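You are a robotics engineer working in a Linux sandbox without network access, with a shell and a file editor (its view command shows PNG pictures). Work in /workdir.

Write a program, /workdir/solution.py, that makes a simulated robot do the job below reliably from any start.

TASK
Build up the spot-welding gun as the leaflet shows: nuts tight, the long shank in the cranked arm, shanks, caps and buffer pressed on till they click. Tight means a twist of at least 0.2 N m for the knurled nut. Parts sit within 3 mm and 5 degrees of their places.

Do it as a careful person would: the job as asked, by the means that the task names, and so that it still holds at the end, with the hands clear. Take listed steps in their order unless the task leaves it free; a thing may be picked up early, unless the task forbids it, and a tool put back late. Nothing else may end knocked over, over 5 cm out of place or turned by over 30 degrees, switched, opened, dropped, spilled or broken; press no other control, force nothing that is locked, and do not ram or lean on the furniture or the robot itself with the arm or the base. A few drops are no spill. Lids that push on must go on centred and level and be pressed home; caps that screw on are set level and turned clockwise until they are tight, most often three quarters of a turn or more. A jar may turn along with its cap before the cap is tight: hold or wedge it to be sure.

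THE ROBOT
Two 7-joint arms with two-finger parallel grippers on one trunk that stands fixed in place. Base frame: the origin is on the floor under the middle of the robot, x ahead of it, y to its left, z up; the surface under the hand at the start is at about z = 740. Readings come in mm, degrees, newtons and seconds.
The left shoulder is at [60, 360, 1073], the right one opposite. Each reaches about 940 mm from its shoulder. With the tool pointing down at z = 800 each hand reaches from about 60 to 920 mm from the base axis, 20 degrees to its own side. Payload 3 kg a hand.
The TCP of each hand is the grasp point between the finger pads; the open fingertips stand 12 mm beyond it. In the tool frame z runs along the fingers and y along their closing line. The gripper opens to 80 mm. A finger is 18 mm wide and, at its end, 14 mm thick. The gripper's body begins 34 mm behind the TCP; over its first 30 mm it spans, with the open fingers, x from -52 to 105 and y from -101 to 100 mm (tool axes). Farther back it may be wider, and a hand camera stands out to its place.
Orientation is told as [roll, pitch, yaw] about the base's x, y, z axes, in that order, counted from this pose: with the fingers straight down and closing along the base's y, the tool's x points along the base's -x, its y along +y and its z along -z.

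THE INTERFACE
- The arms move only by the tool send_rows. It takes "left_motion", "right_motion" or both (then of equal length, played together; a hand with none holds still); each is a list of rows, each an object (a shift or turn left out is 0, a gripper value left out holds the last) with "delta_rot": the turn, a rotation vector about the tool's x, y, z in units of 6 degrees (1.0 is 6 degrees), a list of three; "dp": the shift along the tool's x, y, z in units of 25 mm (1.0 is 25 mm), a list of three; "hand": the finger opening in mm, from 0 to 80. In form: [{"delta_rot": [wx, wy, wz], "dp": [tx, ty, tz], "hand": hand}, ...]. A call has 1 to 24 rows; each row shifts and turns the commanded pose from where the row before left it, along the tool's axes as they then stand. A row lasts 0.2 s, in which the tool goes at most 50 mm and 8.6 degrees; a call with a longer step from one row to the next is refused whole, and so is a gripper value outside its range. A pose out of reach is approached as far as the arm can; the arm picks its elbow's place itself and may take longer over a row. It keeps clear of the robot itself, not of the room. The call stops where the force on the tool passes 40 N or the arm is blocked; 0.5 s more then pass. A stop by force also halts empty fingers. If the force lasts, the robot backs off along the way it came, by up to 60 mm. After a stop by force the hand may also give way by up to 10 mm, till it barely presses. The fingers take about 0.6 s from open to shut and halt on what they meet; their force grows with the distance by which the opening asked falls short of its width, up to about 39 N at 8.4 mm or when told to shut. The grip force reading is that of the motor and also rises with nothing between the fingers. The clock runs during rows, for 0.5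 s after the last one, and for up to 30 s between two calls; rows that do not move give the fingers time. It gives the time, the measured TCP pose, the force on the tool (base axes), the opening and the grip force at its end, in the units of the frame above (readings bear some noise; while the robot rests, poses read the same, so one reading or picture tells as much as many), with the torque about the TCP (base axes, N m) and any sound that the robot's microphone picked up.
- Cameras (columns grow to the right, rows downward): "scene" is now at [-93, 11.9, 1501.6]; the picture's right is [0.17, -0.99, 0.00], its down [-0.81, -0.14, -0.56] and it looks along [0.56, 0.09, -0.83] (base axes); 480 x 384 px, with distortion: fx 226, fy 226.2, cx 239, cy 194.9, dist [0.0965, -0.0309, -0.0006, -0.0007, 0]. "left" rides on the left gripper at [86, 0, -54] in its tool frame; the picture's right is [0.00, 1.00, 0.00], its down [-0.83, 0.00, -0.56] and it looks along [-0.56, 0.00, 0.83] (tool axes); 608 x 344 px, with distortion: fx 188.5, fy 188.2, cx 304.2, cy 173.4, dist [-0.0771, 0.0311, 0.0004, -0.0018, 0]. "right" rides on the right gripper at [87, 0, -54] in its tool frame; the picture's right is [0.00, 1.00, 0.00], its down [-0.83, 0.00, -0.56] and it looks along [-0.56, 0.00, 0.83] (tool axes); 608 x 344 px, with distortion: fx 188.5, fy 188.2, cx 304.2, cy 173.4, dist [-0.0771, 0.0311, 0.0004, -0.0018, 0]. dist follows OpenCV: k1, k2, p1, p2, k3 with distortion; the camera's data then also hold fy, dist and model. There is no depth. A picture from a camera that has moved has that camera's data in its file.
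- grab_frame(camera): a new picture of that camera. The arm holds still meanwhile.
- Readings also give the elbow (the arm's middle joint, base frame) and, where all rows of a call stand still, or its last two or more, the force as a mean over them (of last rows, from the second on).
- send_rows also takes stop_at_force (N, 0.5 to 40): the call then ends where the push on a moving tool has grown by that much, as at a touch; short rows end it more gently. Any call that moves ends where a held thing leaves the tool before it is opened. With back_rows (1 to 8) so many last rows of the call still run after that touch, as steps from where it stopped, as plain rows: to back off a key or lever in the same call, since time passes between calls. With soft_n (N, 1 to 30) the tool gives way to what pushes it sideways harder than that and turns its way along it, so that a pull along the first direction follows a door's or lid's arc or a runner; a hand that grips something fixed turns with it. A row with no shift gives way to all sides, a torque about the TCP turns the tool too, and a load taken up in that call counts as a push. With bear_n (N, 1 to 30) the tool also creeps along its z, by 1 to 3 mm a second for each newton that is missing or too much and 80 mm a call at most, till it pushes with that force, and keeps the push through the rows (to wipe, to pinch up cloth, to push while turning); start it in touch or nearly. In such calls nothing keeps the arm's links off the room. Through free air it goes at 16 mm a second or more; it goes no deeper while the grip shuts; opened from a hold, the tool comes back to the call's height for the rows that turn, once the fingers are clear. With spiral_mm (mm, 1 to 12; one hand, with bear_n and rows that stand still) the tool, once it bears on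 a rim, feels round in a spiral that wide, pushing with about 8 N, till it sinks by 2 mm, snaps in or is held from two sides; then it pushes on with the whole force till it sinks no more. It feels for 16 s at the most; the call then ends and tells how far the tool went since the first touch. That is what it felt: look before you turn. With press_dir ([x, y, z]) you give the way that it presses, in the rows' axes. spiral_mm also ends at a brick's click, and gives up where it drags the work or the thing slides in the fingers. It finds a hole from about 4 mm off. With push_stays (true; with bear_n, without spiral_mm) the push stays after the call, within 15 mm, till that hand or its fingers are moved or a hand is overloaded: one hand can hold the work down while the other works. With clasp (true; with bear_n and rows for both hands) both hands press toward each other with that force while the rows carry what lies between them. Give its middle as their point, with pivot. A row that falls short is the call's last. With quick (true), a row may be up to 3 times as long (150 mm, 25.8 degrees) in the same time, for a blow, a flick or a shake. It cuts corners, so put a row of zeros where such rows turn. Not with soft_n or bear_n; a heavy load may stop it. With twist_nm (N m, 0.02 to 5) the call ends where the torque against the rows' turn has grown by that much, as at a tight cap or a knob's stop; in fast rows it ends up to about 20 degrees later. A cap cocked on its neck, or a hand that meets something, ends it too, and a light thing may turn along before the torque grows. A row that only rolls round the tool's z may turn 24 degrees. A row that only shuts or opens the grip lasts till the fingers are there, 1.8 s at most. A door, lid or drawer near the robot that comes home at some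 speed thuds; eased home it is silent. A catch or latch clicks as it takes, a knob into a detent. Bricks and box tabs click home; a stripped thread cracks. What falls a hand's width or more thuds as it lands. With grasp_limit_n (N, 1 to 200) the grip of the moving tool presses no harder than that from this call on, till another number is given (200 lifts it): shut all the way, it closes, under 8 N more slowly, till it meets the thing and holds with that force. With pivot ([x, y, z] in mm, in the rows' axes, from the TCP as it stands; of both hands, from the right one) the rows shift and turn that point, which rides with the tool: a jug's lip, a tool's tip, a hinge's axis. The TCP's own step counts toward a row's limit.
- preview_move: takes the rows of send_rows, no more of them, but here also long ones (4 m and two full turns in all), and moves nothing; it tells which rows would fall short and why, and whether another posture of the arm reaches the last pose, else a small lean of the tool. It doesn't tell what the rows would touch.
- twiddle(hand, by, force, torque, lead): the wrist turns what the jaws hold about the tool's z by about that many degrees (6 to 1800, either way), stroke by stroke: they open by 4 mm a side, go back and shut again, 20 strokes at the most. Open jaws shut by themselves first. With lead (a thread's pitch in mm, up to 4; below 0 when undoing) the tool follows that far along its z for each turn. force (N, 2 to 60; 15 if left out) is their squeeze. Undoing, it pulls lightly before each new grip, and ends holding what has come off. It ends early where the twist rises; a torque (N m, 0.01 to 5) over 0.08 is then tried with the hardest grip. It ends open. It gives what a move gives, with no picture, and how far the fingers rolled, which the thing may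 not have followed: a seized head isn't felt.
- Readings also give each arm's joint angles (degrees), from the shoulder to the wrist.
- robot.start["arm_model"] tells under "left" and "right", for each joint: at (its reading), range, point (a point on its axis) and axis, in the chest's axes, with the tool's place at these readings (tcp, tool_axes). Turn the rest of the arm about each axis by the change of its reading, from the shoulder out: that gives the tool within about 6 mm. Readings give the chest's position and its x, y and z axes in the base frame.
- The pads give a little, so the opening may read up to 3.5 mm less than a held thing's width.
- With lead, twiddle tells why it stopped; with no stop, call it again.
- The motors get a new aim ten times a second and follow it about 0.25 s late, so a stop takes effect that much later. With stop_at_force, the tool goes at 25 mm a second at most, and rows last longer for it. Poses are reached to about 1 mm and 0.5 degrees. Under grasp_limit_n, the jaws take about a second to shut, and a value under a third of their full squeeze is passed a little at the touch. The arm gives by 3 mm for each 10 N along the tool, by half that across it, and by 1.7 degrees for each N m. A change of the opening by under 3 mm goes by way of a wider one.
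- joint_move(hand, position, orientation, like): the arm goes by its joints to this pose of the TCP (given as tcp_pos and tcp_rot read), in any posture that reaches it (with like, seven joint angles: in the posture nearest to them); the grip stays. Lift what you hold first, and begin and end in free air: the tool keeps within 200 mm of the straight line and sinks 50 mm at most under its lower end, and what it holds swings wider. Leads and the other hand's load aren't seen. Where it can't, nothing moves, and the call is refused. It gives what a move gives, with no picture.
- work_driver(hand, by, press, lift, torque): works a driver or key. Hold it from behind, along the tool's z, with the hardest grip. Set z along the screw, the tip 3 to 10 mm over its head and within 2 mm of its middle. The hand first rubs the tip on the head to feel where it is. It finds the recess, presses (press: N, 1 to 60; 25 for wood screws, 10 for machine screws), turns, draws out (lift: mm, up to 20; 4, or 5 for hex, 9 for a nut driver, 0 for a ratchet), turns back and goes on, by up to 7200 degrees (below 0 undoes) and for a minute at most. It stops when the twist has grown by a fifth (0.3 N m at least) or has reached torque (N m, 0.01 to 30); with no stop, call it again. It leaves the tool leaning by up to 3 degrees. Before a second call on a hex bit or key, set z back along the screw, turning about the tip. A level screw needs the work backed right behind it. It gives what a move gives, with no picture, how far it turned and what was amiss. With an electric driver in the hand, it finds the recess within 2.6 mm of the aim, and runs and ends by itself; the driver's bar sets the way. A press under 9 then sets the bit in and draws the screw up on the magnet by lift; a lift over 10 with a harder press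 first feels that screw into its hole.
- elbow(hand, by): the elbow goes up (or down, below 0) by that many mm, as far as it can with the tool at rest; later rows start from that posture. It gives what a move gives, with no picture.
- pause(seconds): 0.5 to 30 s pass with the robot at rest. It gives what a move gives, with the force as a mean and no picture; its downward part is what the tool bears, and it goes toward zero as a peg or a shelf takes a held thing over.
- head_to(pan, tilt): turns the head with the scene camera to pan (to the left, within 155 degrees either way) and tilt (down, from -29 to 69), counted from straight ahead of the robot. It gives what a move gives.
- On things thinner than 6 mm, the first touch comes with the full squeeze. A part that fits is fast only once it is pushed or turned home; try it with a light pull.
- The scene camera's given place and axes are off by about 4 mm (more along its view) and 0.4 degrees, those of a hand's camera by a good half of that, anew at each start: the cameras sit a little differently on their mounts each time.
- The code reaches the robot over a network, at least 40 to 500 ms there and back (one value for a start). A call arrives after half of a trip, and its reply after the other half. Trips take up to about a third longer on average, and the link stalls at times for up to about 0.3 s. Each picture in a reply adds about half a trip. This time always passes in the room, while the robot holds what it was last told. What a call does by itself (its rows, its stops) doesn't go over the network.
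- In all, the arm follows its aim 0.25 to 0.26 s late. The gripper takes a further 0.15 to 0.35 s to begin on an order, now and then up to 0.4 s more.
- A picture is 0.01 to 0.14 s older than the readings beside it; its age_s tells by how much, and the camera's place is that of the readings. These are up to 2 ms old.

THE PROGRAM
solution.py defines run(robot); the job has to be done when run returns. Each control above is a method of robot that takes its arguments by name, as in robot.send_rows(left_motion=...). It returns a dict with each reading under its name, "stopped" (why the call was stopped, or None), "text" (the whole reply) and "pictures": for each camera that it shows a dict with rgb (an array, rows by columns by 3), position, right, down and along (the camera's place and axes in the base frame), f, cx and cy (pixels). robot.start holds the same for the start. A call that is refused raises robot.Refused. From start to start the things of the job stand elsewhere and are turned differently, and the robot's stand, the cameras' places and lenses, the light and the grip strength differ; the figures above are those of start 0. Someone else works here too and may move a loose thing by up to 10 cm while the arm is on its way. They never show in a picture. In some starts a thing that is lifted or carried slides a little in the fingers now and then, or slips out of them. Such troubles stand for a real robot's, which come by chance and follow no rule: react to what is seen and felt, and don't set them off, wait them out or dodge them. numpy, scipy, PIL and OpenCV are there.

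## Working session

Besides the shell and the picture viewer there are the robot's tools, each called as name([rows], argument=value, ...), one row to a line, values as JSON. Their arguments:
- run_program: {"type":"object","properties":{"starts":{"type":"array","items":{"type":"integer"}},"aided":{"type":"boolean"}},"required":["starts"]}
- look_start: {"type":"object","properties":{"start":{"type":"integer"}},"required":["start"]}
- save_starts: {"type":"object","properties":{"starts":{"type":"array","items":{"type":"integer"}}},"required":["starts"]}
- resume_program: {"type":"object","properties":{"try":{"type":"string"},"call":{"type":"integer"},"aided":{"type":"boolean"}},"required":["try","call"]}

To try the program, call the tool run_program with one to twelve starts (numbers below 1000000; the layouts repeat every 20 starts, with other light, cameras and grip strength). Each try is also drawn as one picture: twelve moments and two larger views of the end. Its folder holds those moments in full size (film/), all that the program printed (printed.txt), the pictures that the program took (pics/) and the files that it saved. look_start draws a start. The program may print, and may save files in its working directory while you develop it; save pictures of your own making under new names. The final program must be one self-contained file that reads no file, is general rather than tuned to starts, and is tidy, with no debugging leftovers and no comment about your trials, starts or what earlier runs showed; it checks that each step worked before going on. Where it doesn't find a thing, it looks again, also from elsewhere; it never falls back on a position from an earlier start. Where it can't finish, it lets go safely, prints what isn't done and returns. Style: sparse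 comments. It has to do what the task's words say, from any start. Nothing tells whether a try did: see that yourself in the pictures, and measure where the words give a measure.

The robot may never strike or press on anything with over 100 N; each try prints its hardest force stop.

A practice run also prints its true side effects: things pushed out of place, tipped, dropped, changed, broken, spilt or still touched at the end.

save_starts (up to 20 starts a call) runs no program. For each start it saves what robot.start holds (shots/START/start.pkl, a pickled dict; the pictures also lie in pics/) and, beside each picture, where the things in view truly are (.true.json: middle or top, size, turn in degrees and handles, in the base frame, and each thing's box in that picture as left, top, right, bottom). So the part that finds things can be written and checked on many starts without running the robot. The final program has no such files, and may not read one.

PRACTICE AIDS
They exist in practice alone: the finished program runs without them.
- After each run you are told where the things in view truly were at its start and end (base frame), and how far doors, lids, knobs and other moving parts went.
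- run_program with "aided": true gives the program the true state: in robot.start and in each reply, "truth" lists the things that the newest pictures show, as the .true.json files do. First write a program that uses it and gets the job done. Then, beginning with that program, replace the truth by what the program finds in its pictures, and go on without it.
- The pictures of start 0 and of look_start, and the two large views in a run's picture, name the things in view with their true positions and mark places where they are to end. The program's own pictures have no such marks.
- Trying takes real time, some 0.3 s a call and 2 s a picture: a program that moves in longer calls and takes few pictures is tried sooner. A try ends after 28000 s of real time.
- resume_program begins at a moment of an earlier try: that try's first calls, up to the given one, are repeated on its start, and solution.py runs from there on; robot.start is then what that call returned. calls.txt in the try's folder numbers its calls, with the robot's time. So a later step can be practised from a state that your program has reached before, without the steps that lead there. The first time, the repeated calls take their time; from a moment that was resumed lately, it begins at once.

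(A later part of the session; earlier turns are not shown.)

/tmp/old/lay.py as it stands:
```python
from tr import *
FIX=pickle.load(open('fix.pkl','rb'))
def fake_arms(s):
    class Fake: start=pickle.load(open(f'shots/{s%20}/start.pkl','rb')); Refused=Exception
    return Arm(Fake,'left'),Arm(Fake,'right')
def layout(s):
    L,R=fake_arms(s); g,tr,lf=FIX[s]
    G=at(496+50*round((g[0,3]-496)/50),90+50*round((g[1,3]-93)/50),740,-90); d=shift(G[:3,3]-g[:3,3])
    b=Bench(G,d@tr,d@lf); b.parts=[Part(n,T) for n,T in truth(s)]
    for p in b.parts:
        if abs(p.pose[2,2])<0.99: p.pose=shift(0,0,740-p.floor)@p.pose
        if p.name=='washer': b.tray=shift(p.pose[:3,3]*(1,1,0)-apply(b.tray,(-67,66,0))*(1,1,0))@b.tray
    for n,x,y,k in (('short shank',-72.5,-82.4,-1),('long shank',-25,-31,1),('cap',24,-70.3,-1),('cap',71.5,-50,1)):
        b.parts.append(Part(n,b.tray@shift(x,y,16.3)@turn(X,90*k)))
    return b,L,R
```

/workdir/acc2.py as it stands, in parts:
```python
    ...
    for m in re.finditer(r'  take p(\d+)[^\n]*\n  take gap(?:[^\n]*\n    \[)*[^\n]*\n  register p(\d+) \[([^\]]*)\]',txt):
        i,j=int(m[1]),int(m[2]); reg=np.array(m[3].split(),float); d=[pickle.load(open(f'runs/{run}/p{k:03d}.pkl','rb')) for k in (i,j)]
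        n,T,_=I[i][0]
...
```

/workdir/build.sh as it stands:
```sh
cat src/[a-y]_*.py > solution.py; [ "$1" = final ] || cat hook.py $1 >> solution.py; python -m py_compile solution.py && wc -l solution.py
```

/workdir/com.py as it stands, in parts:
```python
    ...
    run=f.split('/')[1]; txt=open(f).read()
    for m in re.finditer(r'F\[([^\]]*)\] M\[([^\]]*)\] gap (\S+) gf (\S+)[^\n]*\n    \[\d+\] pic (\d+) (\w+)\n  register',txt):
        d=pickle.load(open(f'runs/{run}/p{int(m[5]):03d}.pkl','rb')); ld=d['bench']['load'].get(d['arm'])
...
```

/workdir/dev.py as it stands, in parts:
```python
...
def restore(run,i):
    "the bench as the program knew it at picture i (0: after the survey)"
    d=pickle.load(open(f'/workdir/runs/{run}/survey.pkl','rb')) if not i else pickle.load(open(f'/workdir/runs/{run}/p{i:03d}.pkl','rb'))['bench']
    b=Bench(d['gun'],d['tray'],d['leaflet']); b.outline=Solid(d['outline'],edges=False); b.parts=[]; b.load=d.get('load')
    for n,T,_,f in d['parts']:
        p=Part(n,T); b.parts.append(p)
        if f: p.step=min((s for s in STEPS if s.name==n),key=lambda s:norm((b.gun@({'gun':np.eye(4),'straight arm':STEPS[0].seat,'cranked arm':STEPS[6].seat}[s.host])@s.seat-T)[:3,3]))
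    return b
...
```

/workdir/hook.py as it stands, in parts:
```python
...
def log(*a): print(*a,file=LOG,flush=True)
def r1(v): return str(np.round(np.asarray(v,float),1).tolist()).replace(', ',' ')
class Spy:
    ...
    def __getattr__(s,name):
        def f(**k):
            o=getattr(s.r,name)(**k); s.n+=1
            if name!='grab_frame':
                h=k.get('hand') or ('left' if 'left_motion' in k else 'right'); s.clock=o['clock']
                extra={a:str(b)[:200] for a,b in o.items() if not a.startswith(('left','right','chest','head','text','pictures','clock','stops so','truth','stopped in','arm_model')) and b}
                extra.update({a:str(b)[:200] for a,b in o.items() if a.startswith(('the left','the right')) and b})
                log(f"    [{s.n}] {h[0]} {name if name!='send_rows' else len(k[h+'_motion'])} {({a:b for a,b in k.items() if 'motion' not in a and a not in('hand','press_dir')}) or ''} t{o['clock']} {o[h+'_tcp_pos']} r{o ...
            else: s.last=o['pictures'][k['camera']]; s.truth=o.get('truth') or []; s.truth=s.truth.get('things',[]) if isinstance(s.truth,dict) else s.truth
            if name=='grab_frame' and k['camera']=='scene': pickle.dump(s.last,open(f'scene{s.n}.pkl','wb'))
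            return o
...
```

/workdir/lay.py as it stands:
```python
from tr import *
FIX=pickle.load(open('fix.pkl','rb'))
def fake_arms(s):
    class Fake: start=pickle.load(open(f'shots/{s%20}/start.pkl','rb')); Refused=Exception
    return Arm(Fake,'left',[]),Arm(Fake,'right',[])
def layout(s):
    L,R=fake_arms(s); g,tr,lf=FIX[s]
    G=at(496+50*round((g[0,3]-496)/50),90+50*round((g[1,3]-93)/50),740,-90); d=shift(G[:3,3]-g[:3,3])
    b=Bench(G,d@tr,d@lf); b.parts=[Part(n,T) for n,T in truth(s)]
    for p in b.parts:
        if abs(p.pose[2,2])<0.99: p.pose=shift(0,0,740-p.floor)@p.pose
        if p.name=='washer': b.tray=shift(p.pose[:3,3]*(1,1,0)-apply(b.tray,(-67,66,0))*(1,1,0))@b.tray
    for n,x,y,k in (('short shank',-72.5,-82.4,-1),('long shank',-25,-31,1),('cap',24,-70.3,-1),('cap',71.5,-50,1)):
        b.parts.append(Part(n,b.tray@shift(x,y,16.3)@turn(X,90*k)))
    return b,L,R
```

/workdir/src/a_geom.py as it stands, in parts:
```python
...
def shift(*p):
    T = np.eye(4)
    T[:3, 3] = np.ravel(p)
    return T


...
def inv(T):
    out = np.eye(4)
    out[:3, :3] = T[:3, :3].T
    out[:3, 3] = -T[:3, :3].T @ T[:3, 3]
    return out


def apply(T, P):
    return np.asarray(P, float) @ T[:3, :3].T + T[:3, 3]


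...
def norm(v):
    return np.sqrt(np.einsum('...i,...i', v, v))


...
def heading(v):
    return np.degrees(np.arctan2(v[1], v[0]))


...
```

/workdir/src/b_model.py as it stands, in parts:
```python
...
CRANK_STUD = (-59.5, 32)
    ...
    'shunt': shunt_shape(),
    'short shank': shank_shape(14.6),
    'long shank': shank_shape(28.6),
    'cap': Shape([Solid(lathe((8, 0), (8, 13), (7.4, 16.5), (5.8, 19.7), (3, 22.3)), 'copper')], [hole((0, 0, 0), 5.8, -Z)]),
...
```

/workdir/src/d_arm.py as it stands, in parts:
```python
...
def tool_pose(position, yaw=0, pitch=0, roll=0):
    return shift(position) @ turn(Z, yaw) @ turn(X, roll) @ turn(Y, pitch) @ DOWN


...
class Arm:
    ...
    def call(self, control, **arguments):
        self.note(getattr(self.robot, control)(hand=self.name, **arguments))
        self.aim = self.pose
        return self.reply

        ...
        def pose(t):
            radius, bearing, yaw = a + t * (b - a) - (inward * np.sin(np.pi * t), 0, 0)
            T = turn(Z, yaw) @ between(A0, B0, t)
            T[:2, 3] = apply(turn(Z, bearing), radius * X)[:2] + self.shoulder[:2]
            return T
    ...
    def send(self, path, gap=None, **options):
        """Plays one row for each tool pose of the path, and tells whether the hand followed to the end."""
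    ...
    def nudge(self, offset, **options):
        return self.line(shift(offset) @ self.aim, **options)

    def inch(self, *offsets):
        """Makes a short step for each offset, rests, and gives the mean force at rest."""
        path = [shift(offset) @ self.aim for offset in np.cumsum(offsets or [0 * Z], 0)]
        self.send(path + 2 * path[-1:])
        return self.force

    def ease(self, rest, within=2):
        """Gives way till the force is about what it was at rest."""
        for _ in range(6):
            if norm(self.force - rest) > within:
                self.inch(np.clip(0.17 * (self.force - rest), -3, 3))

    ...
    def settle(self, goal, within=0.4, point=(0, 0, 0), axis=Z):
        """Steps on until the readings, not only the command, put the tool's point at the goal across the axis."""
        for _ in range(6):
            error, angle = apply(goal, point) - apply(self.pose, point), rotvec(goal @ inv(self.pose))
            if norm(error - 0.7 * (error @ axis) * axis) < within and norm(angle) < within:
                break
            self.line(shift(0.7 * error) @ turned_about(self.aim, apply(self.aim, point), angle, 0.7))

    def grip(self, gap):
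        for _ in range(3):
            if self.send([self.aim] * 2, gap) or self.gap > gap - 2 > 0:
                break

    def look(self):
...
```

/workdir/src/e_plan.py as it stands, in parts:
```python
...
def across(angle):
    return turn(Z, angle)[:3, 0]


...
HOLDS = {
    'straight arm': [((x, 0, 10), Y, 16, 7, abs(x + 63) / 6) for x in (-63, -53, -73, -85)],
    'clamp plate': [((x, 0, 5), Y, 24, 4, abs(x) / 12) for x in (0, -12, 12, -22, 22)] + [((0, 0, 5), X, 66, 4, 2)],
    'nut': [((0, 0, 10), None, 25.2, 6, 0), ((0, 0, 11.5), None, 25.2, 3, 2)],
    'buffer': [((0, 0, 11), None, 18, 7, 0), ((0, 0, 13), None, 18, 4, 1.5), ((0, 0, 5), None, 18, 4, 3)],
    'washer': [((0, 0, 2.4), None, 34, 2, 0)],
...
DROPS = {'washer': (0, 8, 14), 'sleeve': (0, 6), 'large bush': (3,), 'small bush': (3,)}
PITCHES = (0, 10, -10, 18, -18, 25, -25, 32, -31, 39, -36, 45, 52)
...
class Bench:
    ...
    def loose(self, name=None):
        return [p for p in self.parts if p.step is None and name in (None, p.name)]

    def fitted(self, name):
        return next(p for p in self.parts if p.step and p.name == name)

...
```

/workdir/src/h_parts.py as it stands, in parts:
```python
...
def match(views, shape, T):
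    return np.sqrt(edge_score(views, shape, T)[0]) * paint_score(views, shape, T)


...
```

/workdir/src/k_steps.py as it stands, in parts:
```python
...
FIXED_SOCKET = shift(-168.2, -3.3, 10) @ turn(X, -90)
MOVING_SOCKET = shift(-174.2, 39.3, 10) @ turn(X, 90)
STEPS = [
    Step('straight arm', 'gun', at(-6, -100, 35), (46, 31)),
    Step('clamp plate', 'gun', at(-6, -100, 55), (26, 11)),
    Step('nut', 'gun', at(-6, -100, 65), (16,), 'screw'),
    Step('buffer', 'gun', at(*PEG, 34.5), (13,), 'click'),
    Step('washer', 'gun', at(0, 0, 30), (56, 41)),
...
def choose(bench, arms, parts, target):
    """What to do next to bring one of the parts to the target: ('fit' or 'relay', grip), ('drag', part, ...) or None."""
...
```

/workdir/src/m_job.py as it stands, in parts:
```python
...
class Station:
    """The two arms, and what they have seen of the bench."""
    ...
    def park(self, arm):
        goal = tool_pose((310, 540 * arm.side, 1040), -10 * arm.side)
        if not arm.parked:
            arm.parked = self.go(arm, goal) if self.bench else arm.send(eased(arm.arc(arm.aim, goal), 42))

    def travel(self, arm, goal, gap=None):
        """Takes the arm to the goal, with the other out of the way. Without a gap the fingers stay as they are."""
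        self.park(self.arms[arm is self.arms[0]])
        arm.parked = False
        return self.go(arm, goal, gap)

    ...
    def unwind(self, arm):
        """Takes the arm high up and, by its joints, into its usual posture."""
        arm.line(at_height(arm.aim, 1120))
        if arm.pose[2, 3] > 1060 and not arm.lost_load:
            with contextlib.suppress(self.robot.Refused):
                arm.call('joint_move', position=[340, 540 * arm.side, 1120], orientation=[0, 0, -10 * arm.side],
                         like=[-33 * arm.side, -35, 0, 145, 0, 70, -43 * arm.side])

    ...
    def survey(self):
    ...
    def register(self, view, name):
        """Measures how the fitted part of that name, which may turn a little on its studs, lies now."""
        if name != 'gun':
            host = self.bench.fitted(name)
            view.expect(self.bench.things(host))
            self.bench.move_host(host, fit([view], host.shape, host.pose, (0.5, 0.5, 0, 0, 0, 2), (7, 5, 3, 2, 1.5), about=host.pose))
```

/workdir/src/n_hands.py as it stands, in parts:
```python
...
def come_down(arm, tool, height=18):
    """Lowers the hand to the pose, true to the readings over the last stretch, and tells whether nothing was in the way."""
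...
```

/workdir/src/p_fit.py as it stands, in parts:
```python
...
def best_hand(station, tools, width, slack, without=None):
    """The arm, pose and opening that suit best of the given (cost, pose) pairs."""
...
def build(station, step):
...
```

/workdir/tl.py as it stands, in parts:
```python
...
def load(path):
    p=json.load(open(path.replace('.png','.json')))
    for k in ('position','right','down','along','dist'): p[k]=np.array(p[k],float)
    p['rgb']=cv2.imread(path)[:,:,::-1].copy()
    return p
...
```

```bash
cd /workdir; python lg.py 015_start38 3 v | sed -E 's/ M\[[^]]*\]//; s/\{.stop_at_force.: ([0-9]+)\}/s\1/' | cut -c1-190 | sed -n '12,24p;42,52p;66,78p'
```

```text
    [237] r 2  t504.1 [676.3 -202.1 755.3] r[0.0 -30.7 177.6] F[-0.1 0.1 0.4] gap 17.4 gf 21.3 q[-8 65 31 70 -20 82 -156] 
    [238] pic 35 right
  take gap 17.4/18.0 q0.41  <T[-1.0 -1.2 0.8] t87>
 !set_down
    [239] r 5  t510.5 [678.6 -203.9 875.9] r[0.0 -30.7 177.6] F[-0.3 -0.1 0.0] gap 17.4 gf 21.1 q[-11 54 34 72 -16 91 -155] 
    [240] r 19  t515.2 [396.5 4.6 781.2] r[0.1 48.0 120.0] F[0.1 -0.5 0.1] gap 17.4 gf 21.1 q[41 38 20 116 -56 73 -21] 
    [241] r 14 s3 t516.8 [396.8 4.6 780.5] r[0.1 48.0 120.0] F[0.4 -0.2 0.9] gap 17.4 gf 20.9 q[41 38 20 116 -56 73 -20] {row 3 (right hand): touch"}
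    [242] r 2  t518.5 [395.8 4.4 780.5] r[0.1 48.0 120.0] F[-0.5 -0.1 0.8] gap 29.9 gf 0.0 q[41 38 20 116 -56 73 -20] 
    [243] r 3  t520.1 [396.8 4.4 815.6] r[-0.1 47.8 120.0] F[-0.1 0.7 -0.2] gap 30.0 gf 0.0 q[40 33 21 118 -54 74 -23] 
 !search buffer [399.2 1.1 772.1]
    [244] r 12  t523.5 [415.2 17.2 876.4] r[-0.1 0.0 46.7] F[-0.7 0.2 0.0] gap 79.7 gf 0.1 q[22 15 24 134 -11 33 8] 
    [245] pic 36 right
    [246] r 11  t527.4 [387.9 20.1 875.4] r[0.0 0.2 121.7] F[-0.2 -0.5 0.5] gap 79.7 gf 0.1 q[11 14 37 137 -16 33 -61] 
    [259] r 2  t577.4 [398.4 0.4 780.2] r[0.2 18.0 30.4] F[-0.1 -0.6 1.1] gap 30.2 gf 0.1 q[23 31 22 124 -10 45 21] 
    [260] r 3  t579.0 [399.7 1.0 814.1] r[0.2 18.0 30.4] F[-0.7 0.0 -0.3] gap 30.2 gf 0.1 q[22 27 23 125 -8 48 20] 
 !search buffer [399.5 1.2 773.1]
    [261] r 5  t581.0 [413.6 17.6 877.1] r[-0.2 0.1 46.6] F[0.2 0.2 -0.7] gap 79.9 gf 0.1 q[20 15 26 134 -12 34 9] 
    [262] pic 41 right
    [263] r 11  t585.0 [386.1 21.4 878.5] r[0.0 0.4 121.9] F[-0.3 -0.3 0.4] gap 79.9 gf 0.0 q[10 14 38 137 -16 33 -61] 
    [264] pic 42 right
    [265] r 20  t590.7 [420.6 -10.8 877.8] r[0.0 0.1 -28.6] F[0.0 1.4 0.3] gap 79.9 gf 0.0 q[28 11 16 137 -6 32 77] 
    [266] pic 43 right
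 !review 3 last p43 forgot [] found ['buffer [399.6 0.4 748.9] t89 <T[-0.6 -0.4 0.1] t87>'] missing []
 choose 8.8 fit L45/0 y-152 buffer [399.6 0.4 748.9] t89 <T[-0.6 -0.4 0.1] t87> 4s
    [278] pic 47 left
 !review 3 last p47 forgot [] found ['buffer [399.9 0.2 749.1] t89 <T[-0.9 -0.2 -0.1] t87>'] missing []
 !take failed
 choose 11.8 fit L45/0 y-151 buffer [399.9 0.2 749.1] t89 <T[-0.9 -0.2 -0.1] t87> 9s
    [279] l 9  t641.6 [390.3 -4.2 801.9] r[-0.2 44.8 -151.4] F[0.0 -0.3 -0.5] gap 31.7 gf 0.0 q[40 26 18 132 -77 55 -30] 
    [280] pic 48 left
  approach p48 q0.82 off [-0.4 0.0 -0.0] -0.8  <T[-0.5 -0.2 -0.1] t87>
    [281] l 7 s6 t644.5 [389.4 -6.4 784.3] r[-0.2 44.7 -151.4] F[-0.1 0.2 0.8] gap 31.7 gf 0.2 q[41 30 18 130 -78 55 -28] {row 6 (left hand): touch"}
    [282] l 4 s6 t646.0 [391.4 -5.6 782.4] r[0.0 45.2 -151.2] F[0.2 -0.5 -0.2] gap 31.7 gf 0.1 q[41 30 18 130 -79 55 -27] {row 3 (left hand): touch"}
    [283] l 3 s6 t647.5 [391.1 -4.8 782.0] r[0.0 45.2 -151.2] F[-0.6 -0.1 -0.1] gap 31.7 gf 0.0 q[41 30 18 130 -79 55 -27] {row 3 (left hand): touch"}
    [284] l 3  t649.2 [390.2 -4.8 826.9] r[-0.1 44.7 -151.4] F[-0.3 -0.2 -0.9] gap 31.7 gf 0.1 q[40 23 19 133 -74 55 -32] 
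 !search buffer [399.7 0.2 749.1]
    [285] l 16  t653.6 [414.6 -18.3 853.3] r[0.0 0.1 -46.5] F[0.1 0.2 0.2] gap 80.0 gf 0.1 q[26 18 20 134 -12 31 9] 
```

```bash
cd /workdir; grep -E '^    \[[0-9]+\] r |^STEP' runs/015_start24/log.txt | awk '/^STEP/{print $1,$2,$3; next} {match($0,/q\[[^]]*\]/); q=substr($0,RSTART+2,RLENGTH-3); split(q,a," "); if ((a[1]-p1)^2+(a[3]-p3)^2>64) {match($0,/ t[0-9.]+ \[[^]]*\] r\[[^]]*\]/); print $1,$3,substr($0,RSTART,RLENGTH),q; p1=a[1];p3=a[3]}}' | head -70; grep -h 'joint_move' runs/015_start25/log.txt | sed -E 's/.*(\] [lr] joint_move).*(q\[[^]]*\]).*/\1 \2/' | sort | uniq -c
```

```text
[2] 13  t6.8 [309.9 -539.3 1039.4] r[0.0 -0.3 10.0] -14 -46 -21 162 -17 63 -32
[4] 18  t12.7 [440.3 -33.3 952.1] r[0.0 0.0 40.8] 26 2 14 136 -1 43 0
[6] 8  t15.7 [439.1 30.2 878.5] r[0.0 0.4 -7.3] 34 17 11 128 -5 35 56
[8] 15  t20.3 [480.4 -77.4 906.9] r[0.2 -0.1 102.9] 11 8 22 136 -5 37 -65
[10] 11  t23.9 [457.3 -209.0 878.9] r[0.3 0.4 -180.0] -1 1 21 152 -1 27 -158
[12] 21  t29.5 [635.7 -152.2 890.9] r[0.3 0.2 19.7] 18 24 2 113 -1 42 0
[14] 7  t32.3 [606.6 -362.0 901.2] r[0.0 -0.1 -0.1] 6 14 -6 128 3 38 -2
[18] 5  t37.3 [434.2 -231.7 863.0] r[-0.1 0.3 19.1] 16 0 3 157 0 24 0
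[22] 6  t42.5 [281.7 -131.3 884.5] r[0.0 14.9 46.0] 33 -11 13 160 4 45 -3
[26] 18  t56.1 [310.0 -540.1 1038.4] r[0.0 -0.1 10.2] -13 -46 -22 162 -18 63 -31
STEP 0 straight
[65] 24  t170.0 [397.8 98.4 864.7] r[-0.2 0.0 77.6] 44 22 10 123 -6 35 -20
[66] 7  t172.2 [297.7 199.0 798.9] r[0.0 0.2 88.0] 55 35 12 113 -13 33 -12
[73] 4  t183.0 [396.6 157.5 859.5] r[0.0 0.1 90.1] 44 29 14 112 -10 40 -26
STEP 1 clamp
[130] 24  t269.2 [345.1 -525.6 1027.3] r[0.1 -0.1 15.0] -13 -39 -18 160 -13 58 -35
STEP 2 nut
STEP 3 buffer
[256] 21  t508.7 [753.3 -164.2 800.4] r[0.1 0.1 15.2] 18 51 -2 83 3 47 -1
[264] 15  t522.8 [564.2 134.4 824.0] r[0.1 0.0 44.9] 39 46 6 88 -6 47 3
STEP 4 washer
[285] 24  t557.0 [366.2 -522.1 1020.3] r[-0.1 -0.5 13.4] -10 -35 -19 158 -13 55 -31
STEP 5 sleeve
[325] 21  t630.3 [676.6 -78.4 809.4] r[-0.1 -9.7 104.8] 23 42 0 97 15 40 -93
[332] 11  t642.4 [495.4 24.8 875.2] r[0.0 -9.5 30.2] 65 21 -22 127 14 24 3
[354] 3  t674.1 [495.5 25.7 801.9] r[0.1 -9.5 30.2] 59 31 -15 126 19 16 -1
STEP 6 cranked
[363] 3  t689.3 [495.0 24.1 874.4] r[0.1 -9.7 30.2] 65 21 -22 128 14 24 2
[364] 21  t694.6 [308.5 -538.8 1039.9] r[-0.2 0.0 9.7] 6 -55 -39 160 -33 71 -17
STEP 7 large
[409] 18  t771.1 [653.9 -156.4 814.7] r[0.0 0.3 14.7] 47 40 -30 108 29 40 -14
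[417] 9  t784.7 [495.9 90.4 880.4] r[0.0 -0.2 44.8] 70 30 -25 110 18 44 -10
STEP 8 small
[451] 24  t837.8 [308.4 -539.2 1039.1] r[0.0 -0.2 9.8] 8 -56 -41 160 -35 72 -16
STEP 9 pin
[491] 24  t916.3 [357.9 102.0 863.0] r[0.2 9.8 -179.9] 90 21 -31 131 4 26 -122
[494] 7  t920.5 [358.9 101.0 798.8] r[0.2 9.8 -180.0] 84 30 -24 130 9 19 -124
[498] 6  t927.4 [359.4 101.6 910.2] r[0.2 9.8 -180.0] 93 15 -34 131 -1 32 -119
[499] 21  t932.5 [559.7 81.7 864.0] r[0.1 9.8 44.2] 76 51 -45 88 36 68 -22
STEP 10 side
[533] 12  t982.1 [299.1 18.9 797.7] r[0.2 0.2 8.7] 116 30 -50 142 54 28 11
[535] 7  t984.9 [299.4 19.8 770.6] r[0.1 0.2 8.7] 110 34 -43 140 59 26 7
[540] 6  t993.2 [298.4 19.6 874.8] r[0.1 -0.1 8.7] 136 19 -74 146 35 34 24
[541] 10  t996.0 [299.5 19.7 1120.5] r[0.2 -0.1 8.6] 154 58 -118 128 48 90 10
[542] 12  t999.7 [495.9 58.2 861.3] r[0.0 -0.2 90.0] 100 49 -62 112 55 55 -80
STEP 11 nut
[569] 22  t1044.0 [308.2 -538.9 1041.5] r[-0.2 -0.1 10.2] 97 59 -136 160 38 75 -79
STEP 12 nut
[647] joint_move  t1209.5 [340.2 -540.5 1120.1] r[0.1 0.0 10.0] 38 -71 -48 144 -45 96 2
[648] 16  t1213.6 [361.1 -118.9 800.1] r[-0.3 0.0 15.0] 146 -28 -120 152 -64 28 69
[654] 4  t1223.0 [361.4 -118.7 839.7] r[-0.3 0.0 15.0] 128 -34 -101 153 -63 38 67
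[655] 11  t1226.1 [361.4 -119.4 1120.4] r[-0.3 0.0 15.0] 102 -51 -49 139 -36 82 56
[656] joint_move  t1229.1 [339.5 -539.9 1120.1] r[0.0 -0.2 10.2] 38 -72 -48 145 -45 96 2
[657] 20  t1234.0 [488.9 15.1 862.7] r[-0.3 0.0 44.9] 158 -49 -113 119 -58 55 33
[678] 10  t1265.0 [496.4 27.0 1119.1] r[0.2 0.1 44.9] 148 -40 -87 103 -40 82 23
[679] joint_move  t1269.1 [339.7 -540.5 1119.9] r[-0.1 -0.2 10.1] 38 -72 -48 145 -45 96 2
[680] 24  t1274.9 [532.3 -91.4 914.1] r[0.1 -0.3 -168.1] 134 -73 -90 122 -76 81 -118
[681] 6  t1277.1 [497.8 26.2 855.3] r[-0.1 -0.3 -133.5] 153 -78 -98 114 -81 78 -142
[684] 13  t1285.2 [495.1 26.9 832.9] r[-0.3 0.7 -41.8] 164 -51 -119 116 -58 52 119
[686] 12  t1290.7 [497.5 25.1 834.3] r[-0.4 -0.2 -133.0] 154 -73 -103 114 -79 72 -143
[694] 13  t1309.2 [495.4 26.9 832.4] r[0.0 0.4 -40.9] 164 -50 -119 116 -58 52 118
[696] 12  t1314.5 [498.4 24.6 833.5] r[0.0 0.2 -133.6] 154 -73 -103 114 -79 71 -142
[704] 13  t1332.5 [495.1 27.1 831.2] r[0.0 0.3 -41.1] 164 -50 -120 116 -58 51 118
[706] 12  t1338.0 [498.6 24.3 831.9] r[-0.3 -0.1 -133.6] 154 -73 -104 114 -79 71 -142
[714] 13  t1356.1 [495.9 26.4 830.4] r[0.0 0.5 -41.2] 163 -51 -119 116 -59 52 119
[716] 12  t1361.9 [499.4 23.8 831.4] r[-0.1 0.0 -133.3] 154 -73 -103 114 -79 71 -143
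[724] 13  t1379.7 [495.5 26.5 829.4] r[0.1 0.2 -41.2] 164 -51 -119 116 -59 52 119
[726] 12  t1385.2 [497.4 24.9 829.2] r[0.0 0.0 -132.8] 154 -73 -104 114 -79 71 -143
[734] 13  t1403.5 [495.0 27.0 827.9] r[0.1 0.3 -40.8] 164 -51 -120 116 -59 51 119
[736] 12  t1409.2 [498.0 24.4 828.2] r[0.1 0.0 -133.5] 154 -73 -104 114 -80 71 -142
      1 ] l joint_move q[-32 -41 0 149 0 72 -42]
      8 ] l joint_move q[-33 -41 0 149 0 72 -43]
      1 ] l joint_move q[-33 -41 0 149 0 73 -43]
      1 ] r joint_move q[34 -68 -47 145 -42 93 -1]
      3 ] r joint_move q[38 -71 -48 144 -45 96 2]
      3 ] r joint_move q[38 -71 -48 144 -45 97 2]
      8 ] r joint_move q[38 -72 -48 144 -45 96 2]
      1 ] r joint_move q[38 -72 -48 144 -45 96 3]
      1 ] r joint_move q[38 -72 -48 144 -45 97 2]
```

```bash
cd /workdir; cat > drops.py <<'E'
from dev import *
import re,os
for f in sorted(_g.glob('runs/01[2-9]*/log.txt')) if (_g:=__import__('glob')) else []:
    run=f.split('/')[1]; L=open(f).read().split('\n'); step=None; pic=0; held=False; t0=0; lifts=0; out=[]
    if not os.path.exists(f'runs/{run}/survey.pkl'): continue
    gun=pickle.load(open(f'runs/{run}/survey.pkl','rb'))['gun']
    for i,l in enumerate(L):
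        if l.startswith('STEP'): step=re.sub(r' t[\d.]+ pic.*','',l)[5:]
        m=re.match(r'    \[\d+\] pic (\d+)',l)
        if m: pic=int(m[1])
        m=re.match(r'    \[\d+\] ([lr]) \S+ .*?t([\d.]+) \[([^]]*)\].* gap ([\d.-]+)',l)
        if m: t,pos,gap=float(m[2]),np.array(m[3].split(),float),float(m[4])
        if l.startswith('  take'): held=True; t0=t; p0=pos; g0=gap; lifts+=1
        elif held and m and gap>g0+3: held=False
        elif held and m and gap<g0-5:
            held=False; name=step.split(' ',1)[1]; res=''
            for k in range(pic+1,pic+6):
                try: T=pickle.load(open(f'runs/{run}/p{k:03d}.pkl','rb')).get('truth') or []
                except Exception: break
                ts=[x for x in T if 'centre' in x and all(w in x['name'].split() for w in name.split())]
                if ts:
                    x=min(ts,key=lambda x:norm(np.array(x['centre'])[:2]-pos[:2])); res=f"p{k} gun{apply(inv(gun),x['centre']).round()} tilt {x['tilt']}"; break
            out.append(f"   {step:16s} +{t-t0:.0f}s moved {norm(pos-p0):.0f} tcp gun{apply(inv(gun),pos).round()} -> {res}")
    print(run,'lifts',lifts); print('\n'.join(out)) if out else 0
E
OMP_NUM_THREADS=1 python drops.py
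```

```text
012_start12 lifts 44
012_start13 lifts 30
   12 nut           +13s moved 307 tcp gun[ 46. -88. 118.] -> p102 gun[  -8. -101.   72.] tilt 0
   12 nut           +11s moved 175 tcp gun[ 55. -82. 123.] -> p153 gun[ 32. -28.  32.] tilt 90
012_start14 lifts 30
012_start15 lifts 14
   0 straight arm   +73s moved 121 tcp gun[ -72. -101.  106.] -> p24 gun[ -80. -100.   47.] tilt 2
012_start16 lifts 12
   0 straight arm   +4s moved 180 tcp gun[ -70. -103.  120.] -> p23 gun[-118. -214.    9.] tilt 0
   4 washer         +5s moved 273 tcp gun[  0.  -2. 122.] -> p45 gun[42. 27. 21.] tilt 180
012_start17 lifts 42
012_start18 lifts 38
   12 nut           +5s moved 308 tcp gun[177. -39. 110.] -> p96 gun[  67. -132.    8.] tilt 7
012_start19 lifts 26
013_start10 lifts 12
013_start12 lifts 14
013_start14 lifts 12
013_start15 lifts 14
   0 straight arm   +151s moved 121 tcp gun[-73. -99.  84.] -> p42 gun[ -79. -101.   47.] tilt 2
   0 straight arm   +3s moved 50 tcp gun[-101. -100.  103.] -> p52 gun[ -79. -101.   45.] tilt 0
   0 straight arm   +2s moved 54 tcp gun[-100. -100.  105.] -> p62 gun[ -79. -101.   45.] tilt 0
   0 straight arm   +3s moved 53 tcp gun[ -99. -101.  103.] -> p83 gun[ -79. -102.   45.] tilt 0
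   0 straight arm   +2s moved 61 tcp gun[-102. -101.  111.] -> 
013_start17 lifts 12
013_start19 lifts 8
013_start5 lifts 12
013_start9 lifts 10
015_start21 lifts 11
015_start22 lifts 14
   0 straight arm   +2s moved 87 tcp gun[ -18. -224.  100.] -> p23 gun[ -28. -212.   10.] tilt 0
015_start23 lifts 18
   6 cranked arm    +1s moved 53 tcp gun[-357. -217.   69.] -> p48 gun[-390. -197.   20.] tilt 0
   6 cranked arm    +4s moved 318 tcp gun[-143.   -4.  114.] -> p53 gun[-300. -125.   20.] tilt 0
015_start24 lifts 21
015_start25 lifts 27
   1 clamp plate    +2s moved 82 tcp gun[-238.   20.   98.] -> p33 gun[-242.   21.    5.] tilt 180
   19 cap           +2s moved 42 tcp gun[-177.   -1.   94.] -> 
015_start27 lifts 20
   8 small bush     +2s moved 112 tcp gun[248. 101. 136.] -> p67 gun[198.   3.   7.] tilt 180
015_start29 lifts 6
   4 washer         +5s moved 246 tcp gun[  1.  -0. 123.] -> p45 gun[115. -13.  22.] tilt 0
015_start30 lifts 23
015_start33 lifts 22
015_start38 lifts 18
015_start39 lifts 23
```

```bash
cd /workdir; cat sub.py; cat > x9.py <<'E'

HOLDS['cranked arm']=[((*CRANK_STUD,30),across(151),7.6,7,0)]
DROPS.update({'short shank':(1,),'long shank':(1,),'cap':(1,)})
def elbow_drop(arm):
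    T=arm.pose; e=np.array(arm.reply[arm.name+'_elbow']); return e
def ladder(arm,limits,tag):
    out=[]
    for n in limits:
        arm.sounds.clear()
        arm.send([arm.aim]*3,0,grasp_limit_n=n); arm.send([arm.aim]*3)
        out.append('%d:%.1f/%.0f%s'%(n,arm.gap,arm.reply[arm.name+'_gripper_force'],''.join(' '+s for s in arm.sounds)))
    log(' !ladder',tag,' | '.join(out),'F',r1(arm.force))
def pinch_pose(station,part,step):
    bench=station.bench; seat=bench.seat(step)
    socket=bench.fitted(step.host).pose@(FIXED_SOCKET if step.host=='straight arm' else MOVING_SOCKET)
    front,back=part.shape.points[:,2].max()+2,(inv(seat)@socket)[2,3]-8.7
    opening=min(80,front-back+10)
    middle=apply(seat,(0,0,back-max(2.3,(opening-front+back)/2)+opening/2))
    return [((pitch/28)**2,tool_pose(middle,heading(seat[:3,2])-90+half,pitch)@shift(0,0,-6)) for half in (0,180) for pitch in PITCHES[:7]],opening,front-back-2
def pinch(station,part,step,limits,tag,again=(3,6)):
    tools,opening,width=pinch_pose(station,part,step)
    arm,tool,_=best_hand(station,tools,opening,(0,),part)
    k=[i for i,t in enumerate(tools) if t[1] is tool][0]
    station.travel(arm,shift(0,0,35)@tool,opening)
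    station.register(arm.look(),step.host)
    tool=pinch_pose(station,part,step)[0][k][1]
    arm.sounds.clear()
    ok=come_down(arm,tool,20)
    log(' !pinch',tag,'width %.1f'%width,'down',ok,arm.sounds,'F',r1(arm.force))
    ladder(arm,limits,tag)
    arm.sounds.clear(); arm.send([arm.aim]*4,opening)
    if again:
        log(' !opened',arm.sounds); ladder(arm,again,'again'); arm.sounds.clear(); arm.send([arm.aim]*4,opening)
    arm.send([arm.aim],grasp_limit_n=200); arm.nudge(35*Z); log(' !left',arm.sounds)
    return arm
def close_truth(arm,tag):
    arm.look(); log(' !truth',tag,[(t['name'].split()[0],t['centre'],t['tilt']) for t in SP[0].truth if 'electrode' in t['name'] or 'link' in t['name']])
def _mf(station,arm,part,step):
    if step.host!='gun' and step.fixing=='click':
        part.pose=station.bench.seat(step); log(' !after push',station.sounds)
        arm=pinch(station,part,step,(3,5,7,9,12,16,25,39) if step.name=='cap' else (2,4,6,10,20),step.name); part.pose=station.bench.seat(step); part.step=step
        close_truth(arm,'pinched'); return True
    return _mf0(station,arm,part,step)
_mf0=make_fast; make_fast=_mf
def side_push(station,part,step,way):
    seat=station.bench.seat(step); host=station.bench.fitted(step.host).pose
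    d=host[:3,0] if way=='x' else -Z
    p=apply(seat,(0,0,9))-d*(8+3)
    tools=[(0,tool_pose(p-9*d*(way=='x'),heading(host[:3,0])+y)@shift(0,0,-12+(5 if way=='x' else 0))) for y in (0,180)]
    arm,tool,_=best_hand(station,tools,0,(0,),part)
    station.travel(arm,shift(0,0,30)@tool,0); come_down(arm,tool); rest=arm.inch(); arm.sounds.clear(); out=[]
    for i in range(16):
        f=-(arm.inch(0.7*d)-rest)@d; out.append('%.1f/%.1f%s'%((arm.pose-tool)[:3,3]@d,f,''.join(arm.sounds)))
        if arm.sounds or f>14: break
    log(' !side',way,' '.join(out)); arm.sounds.clear(); arm.inch(-3*d,-3*d); arm.nudge(30*Z); log(' !left',arm.sounds); close_truth(arm,'after side')
def pull(station,part,step,z,limit,back):
    seat=station.bench.seat(step); d=seat[:3,2]
    tools=[(0,tool_pose(apply(seat,(0,0,z)),heading(d)+y)@shift(0,0,-8)) for y in (0,180)]
    arm,tool,_=best_hand(station,tools,16,(10,),part)
    station.travel(arm,shift(0,0,30)@tool,26); come_down(arm,tool); arm.settle(tool); rest=arm.inch(); arm.sounds.clear()
    arm.send([arm.aim]*5,0,grasp_limit_n=limit); log(' !gripped',limit,arm.gap,arm.sounds,r1((arm.force-rest)@seat[:3,:3])); arm.sounds.clear(); out=[]
    p0=arm.pose[:3,3].copy()
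    def st(s):
        f=(arm.inch(s*d)-rest)@seat[:3,:3]; out.append('%.1f/%s%s'%((arm.pose[:3,3]-p0)@d,r1(f),''.join(arm.sounds))); h=list(arm.sounds); arm.sounds.clear(); return h,f[2]
    for i in range(14):
        h,f=st(0.8)
        if h or (arm.pose[:3,3]-p0)@d>back: break
    while (arm.pose[:3,3]-p0)@d<back and len(out)<24: st(0.8)
    out.append('BACK')
    for i in range(16):
        if st(-0.8)[1]>6 and (arm.pose[:3,3]-p0)@d<3: break
    arm.ease(rest); log(' !pull',' '.join(out)); arm.send([arm.aim]*3,26); arm.send([arm.aim],grasp_limit_n=200); arm.nudge(30*Z); log(' !left',arm.sounds)
def el(arm,tag):
    a=(r1(arm.joints),r1(arm.reply[arm.name+'_elbow']),SP[0].clock)
    try: arm.call('elbow',by=150)
    except Exception as e: log(' !elbow refused',e)
    log(' !elbow',tag,arm.name,a,'->',r1(arm.joints),r1(arm.reply[arm.name+'_elbow']),SP[0].clock,r1(arm.pose[:3,3]),arm.reply['text'][:150].replace('\n',' '))
_take0=take
def take(station,grip):
    ok=_take0(station,grip)
    if ok and grip.part.name=='cranked arm':
        a=grip.arm; m0=None; a.nudge(40*Z); F=[];M=[]
        for i in range(8): a.inch(); F.append(a.force); M.append(a.reply[a.name+'_moment'])
        F,M=np.mean(F,0),np.mean(M,0); c=a.pose[:3,3]+1000*np.array([-M[1]/F[2],M[0]/F[2],0])
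        log(' !com',r1(F),r1(1000*M),r1(apply(inv(a.pose@grip.held),c)),'gap',a.gap)
    return ok
def _run(robot):
    st=Station(robot); st.survey(); b=st.bench
    for a in st.arms: el(a,'after survey')
    for k in (0,4,6,7,8,9,16,17,18,19):
        build(st,STEPS[k])
        if k in (6,9):
            for a in st.arms: el(a,'')
    step=STEPS[18]; part=[p for p in b.parts if p.step is step][0]
    side_push(st,part,step,'x'); pinch(st,part,step,(3,6,9,12,20,39),'after side x',(3,))
    side_push(st,part,step,'z'); pinch(st,part,step,(3,6,9,12,20,39),'after side z',(3,))
    pull(st,part,step,8,30,1.0); pinch(st,part,step,(3,6,9,12,20,39),'after pull',(3,))
    pull(st,part,step,8,30,5.0); pinch(st,part,step,(3,6,9,12,20,39),'after long pull',(3,))
    for a in st.arms: st.park(a); el(a,'parked')
    for a in st.arms: st.unwind(a); el(a,'unwound')
E
sh build.sh x9.py; cat fake.py | head -70
```

```text
def sub(f,a,b):
    f='/workdir/'+f; t=open(f).read(); assert t.count(a)==1,(f,a,t.count(a)); open(f,'w').write(t.replace(a,b))
def between(f,a,z,b):
    f='/workdir/'+f; t=open(f).read(); assert t.count(a)==1,(f,a,t.count(a)); i=t.index(a); j=t.index(z,i+1) if z else len(t); open(f,'w').write(t[:i]+b+t[j:])
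2433 solution.py
"a crude stand-in for the robot, to try the program's logic offline: python fake.py START [fault=step ...]"
from dry import *
import os
COL={'bench':(61,70,80),'steel':(120,120,120),'white':(215,215,215),'silver':(165,165,165),'grey':(105,105,105),'black':(30,30,30),'copper':(149,100,74),'brass':(139,120,66),'red':(136,50,50),'green':(55,90,56),None:(45,45,45)}
BOR={'nut':[(0,0,4.9)],'washer':[(0,0,6.8)],'sleeve':[(0,0,6.6)],'large bush':[(0,0,6.4)],'small bush':[(0,0,4.5)],'side plate':[(-32,0,6.5),(32,0,6.5)],'cranked arm':[(0,0,9.6),(8,62,6.5)],'shunt':[(0,0,4.8),(-97.7,85.9,4.8)],'clamp plate':[(-22,0,3.8),(0,0,5),(22,0,3.8)],'straight arm':[(-22,0,3.8),(0,0,5),(22,0,3.8)]}
BOR={id(SHAPES[k]):v for k,v in BOR.items()}
class Fake:
    class Refused(Exception): pass
    def __init__(s,k,faults):
        s.b,_=bench_for(k); s.start=pickle.load(open(f'/workdir/shots/{k}/start.pkl','rb')); s.state={a:b for a,b in s.start.items() if a!='pictures'}
        s.T={a.name:a.pose for a in fake_arms(k)}; s.C=dict(s.T); s.F={h:0*Z for h in s.T}; s.clicked=False; s.held={}; s.faults=faults; s.turned=0; s.k=0; s.rays={}; s.cam={}; s.rng=np.random.default_rng(k)
        for n in s.T:
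            v=View(s.start['pictures'][n]); s.cam[n]=inv(s.T[n])@v.T
    def seat(s): return s.b.seat(STEPS[s.k])
    def over(s,P):
        if s.k>19: return None
        l=(inv(s.seat())@P)[:3,3]
        return l[2] if norm(l[:2])<3 and -12<l[2]<STEPS[s.k].gates[0]+1 else None
    def contact(s,h,T,o):
        "the way out of a contact, in mm"
        p,H=s.held.get(h,(None,None)); st=STEPS[min(s.k,19)]
        if p:
            z=s.over(T@H)
            if z is not None and 'twist_nm' not in o:
                lim=THREAD-s.turned/288 if st.fixing=='screw' else 2.5 if st.fixing=='click' and not s.clicked else 0
                if st.fixing=='click' and not s.clicked and (lim-z)*3.3>(10 if st.name=='cap' else 5): s.clicked=True; s.heard='snap'; lim=0
                return max(lim-z,0)*s.seat()[:3,2]
            return max(0,739.8-apply(T@H,p.shape.points)[:,2].min())*Z
        if s.state[h+'_finger_gap']<5:
            for q in s.b.parts:
                if q.step and q.step.fixing=='click':
                    L=apply(inv(q.pose)@T,level_grid(-9,9,0,14,12,1).reshape(-1,3).tolist()+level_grid(-9,9,0,14,6,1).reshape(-1,3).tolist()); top=q.shape.points[:,2].max(); L=L[(norm(L[:,:2])<4)&(L[:,2]>top-7)]
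                    if len(L) and L[:,2].min()<top: return (top-L[:,2].min())*q.pose[:3,2]
        return 0*Z
    def joint_move(s,hand,position,orientation,like):
        s.T[hand]=s.C[hand]=tool_pose(position,orientation[2]); return s.send_rows(**{hand+'_motion':[{'dp':[0,0,0],'delta_rot':[0,0,0]}]})
    def drop(s,p,d=(0,0,0)):
        t=angle_between(p.pose[:3,2],Z); r=min(RESTS.get(p.name,(0,)),key=lambda r:abs(r-t))
        if p.name in ROUND: p.pose=shift(p.centre*(1,1,0)+(0,0,740)+d)@standing(p.name,(r,heading(p.pose[:3,2])+90))
        else: p.pose=on_bench(p.shape,at(*(p.pose[:3,3]+d),heading(p.pose[:3,0])))
    def fault(s,n):
        if s.faults.get(n)==s.k: s.faults.pop(n); print('FAULT',n); return True
    def send_rows(s,left_motion=None,right_motion=None,**o):
        h='left' if left_motion else 'right'; rows=left_motion or right_motion; stop=heard=None; assert 0<len(rows)<25
        for r in rows:
            d,w=25*np.array(r['dp']),6*np.array(r['delta_rot'])
            if norm(d)>50 or norm(w)>(24 if norm(w[:2])<1e-3 and norm(d)<1e-3 else 8.6): raise s.Refused(f'row {d} {w}')
        s.heard=None; F0=norm(s.F[h])
        for r in rows:
            d,w=25*np.array(r['dp']),6*np.array(r['delta_rot']); A=s.C[h]; B=A@shift(d)@turn(w); n=int(norm(d))+1; s.state['clock']+=0.2
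            for i in range(n):
                s.C[h]=between(A,B,(i+1)/n); out=s.contact(h,s.C[h],o); T=shift(out)@s.C[h]; s.F[h]=3.3*out; p,H=s.held.get(h,(None,None))
                if norm(s.F[h])-F0>o.get('stop_at_force',40): stop='touch'
                if p and norm(d)+norm(w)>0.01:
                    if 'twist_nm' in o:
                        if s.turned>2150+(25 if o['twist_nm']>.2 else 0): stop='twist'; s.turned+=1000*(o['twist_nm']>.2); break
                        s.turned+=w[2]/n
                    p.pose=T@H
                    if T[2,3]>800 and norm(p.centre[:2]-apply(s.b.gun,(0,-20,0))[:2])>210 and norm(d[:2])>5:
                        if s.fault('drop'): s.drop(p,(-15,10,0)); del s.held[h]; s.state[h+'_finger_gap']=0; stop='left'; s.T[h]=T; break
                    if T[2,3]>800 and norm(d[:2])>5 and s.fault('slide'): s.held[h]=p,shift(0,0,4)@H
                elif not p and s.state[h+'_finger_gap']<5:
                    tip=apply(T,(0,5,12)); q=[q for q in s.b.loose() if q.shape.distance(apply(inv(q.pose),[tip-(0,0,1.5 if 'bear_n' in o else 0)]))[0]<0]
                    if q and 'bear_n' in o: q[0].pose=shift((T-s.T[h])[:3,3])@q[0].pose
                    elif q and T[2,3]<s.T[h][2,3]: stop='touch'; break
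                s.T[h]=T
                if stop: break
            if stop: break
            if 'hand' in r:
                g=r['hand']; p,H=s.held.get(h,(None,None)); T=s.T[h]
```

```bash
cd /workdir; python - <<'E'
t=open('x9.py').read()
t=t.replace("def _run(robot):","""def safe(f):
    def g(*a,**k):
        try: return f(*a,**k)
        except Exception: log(' !error',traceback.format_exc()[-400:].replace('\\n',' '))
    return g
side_push,pull,el,close_truth=map(safe,(side_push,pull,el,close_truth))
def _run(robot):""")
open('x9.py','w').write(t)
E
sh build.sh x9.py; cat dry.py | head -40; cat > t.py <<'E'
from dry import *
import re
src=open('x9.py').read()
exec(src[:src.index('def _mf')].split('def elbow_drop')[0]); exec(src[src.index('def pinch_pose'):src.index('def pinch(')])
b=restore('015_start24',113); arms=fake_arms(4)
st=SimpleNamespace(bench=b,arms=arms)
for k in (16,17,18,19):
    step=STEPS[k]; part=([p for p in b.parts if p.step is step]+[p for p in b.parts if p.name=='cap'])[0]
    tools,opening,width=pinch_pose(st,part,step)
    if k<18:
        keep=list(b.parts); b.parts=[p for p in b.parts if p.name!='cap']
    arm,tool,o=best_hand(st,tools,opening,(0,),part)
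    if k<18: b.parts=keep
    print(k,opening,width,arm and arm.name,tool is not None and (inv(b.gun)@tool)[:3].round(1))
b=restore('015_start23',45); arms=fake_arms(3)
print(choose(b,arms,b.loose('cranked arm'),b.seat(STEPS[6]))[0])
E
OMP_NUM_THREADS=1 python t.py
```

```text
2439 solution.py
from lay import *
import glob
def bench_for(s):
    b,L,R=layout(s); gx,gy=b.gun[:2,3]
    f=glob.glob(f'/workdir/runs/0[01][09]_start{s}/survey.pkl')
    if f:
        d=pickle.load(open(f[-1],'rb'))
        if len(d['parts'])==20:
            b=Bench(d['gun'],d['tray'],d['leaflet']); b.parts=[Part(n,T) for n,T,_,_ in d['parts']]
    b.outline=Solid(box(gx-276,gx+430,gy-620,gy+660,0,2000),edges=False)
    return b,(L,R)
def desc(g): return 'E'*(g.hold[1] is Z)+'%s%d/%d'%(g.arm.name[0].upper(),np.degrees(np.arcsin(g.tool[2,0])),np.degrees(np.arcsin(g.tool[2,1])))
def dry(s,upto=20,loud=False):
    b,arms=bench_for(s); o=[]; t=time.time()
    for k,st in enumerate(STEPS[:upto]):
        target=b.seat(st)
        for p in b.loose():
            if st.name in HEAVY and p.name!=st.name and b.headroom(p,[(SHAPES[st.name],target)])<4:
                tg=b.gun@shift(0,0,100); c,g=plan_relay(b,arms,p,grips(b,arms,p),tg)
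                o.append(f'{k} early {p.name} {c:.1f}')
                if g: p.pose=best_set_down(b,arms,g,g.held,tg,lambda:onward_cost(b,arms,p,tg))[2]
        for tries in range(5):
            ps=b.loose(st.name); t1=time.time()
            c,a=choose(b,arms,ps,target); dt=time.time()-t1; slow=' %.0fs'%dt if dt>5 else ''
            if a is None or c==np.inf: o.append(f'**{k} {st.name} FAIL**'); p=ps[0]; break
            if a[0]=='fit':
                p=a[1].part
                if c>6.5 or loud: o.append(f'{k} {st.name} {c:.1f} {desc(a[1])}{slow}')
                break
            if a[0]=='relay':
                g=a[1]; p=g.part; c2,T,rest=best_set_down(b,arms,g,g.held,target,lambda:onward_cost(b,arms,p,target)); p.pose=rest
                o.append(f'{k} {st.name} relay {c:.1f} {desc(g)} t{angle_between(T[:3,2],Z):.0f}{slow}')
            else:
                p=a[1]; p.pose=a[4]@p.pose; o.append(f'{k} {st.name} drag {c:.1f} {a[2].name[0]} {a[4][:2,3].round().astype(int).tolist()}{slow}')
        else: o.append('**LOOP**')
        p.pose=target; p.step=st
    print(s,'%.0fs'%(time.time()-t),' | '.join(o),flush=True); return b,arms
if __name__=='__main__':
    for s in sys.argv[1:]: dry(int(s))
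16 58.0 46.0 right [[   1.    -0.    -0.  -175. ]
 [  -0.    -1.     0.   -87.1]
 [  -0.     0.    -1.    51. ]]
17 72.0 60.0 left [[  -1.    -0.     0.  -175.3]
 [  -0.     1.     0.    17.9]
 [  -0.     0.    -1.    51. ]]
18 72.90000000000003 60.900000000000034 right [[   1.    -0.    -0.  -175. ]
 [  -0.    -1.     0.   -79.6]
 [  -0.     0.    -1.    51. ]]
19 80 74.90000000073275 left [[  -1.    -0.     0.  -175.3]
 [  -0.     1.     0.    11.2]
 [  -0.     0.    -1.    51. ]]
2.1540228471401255
```

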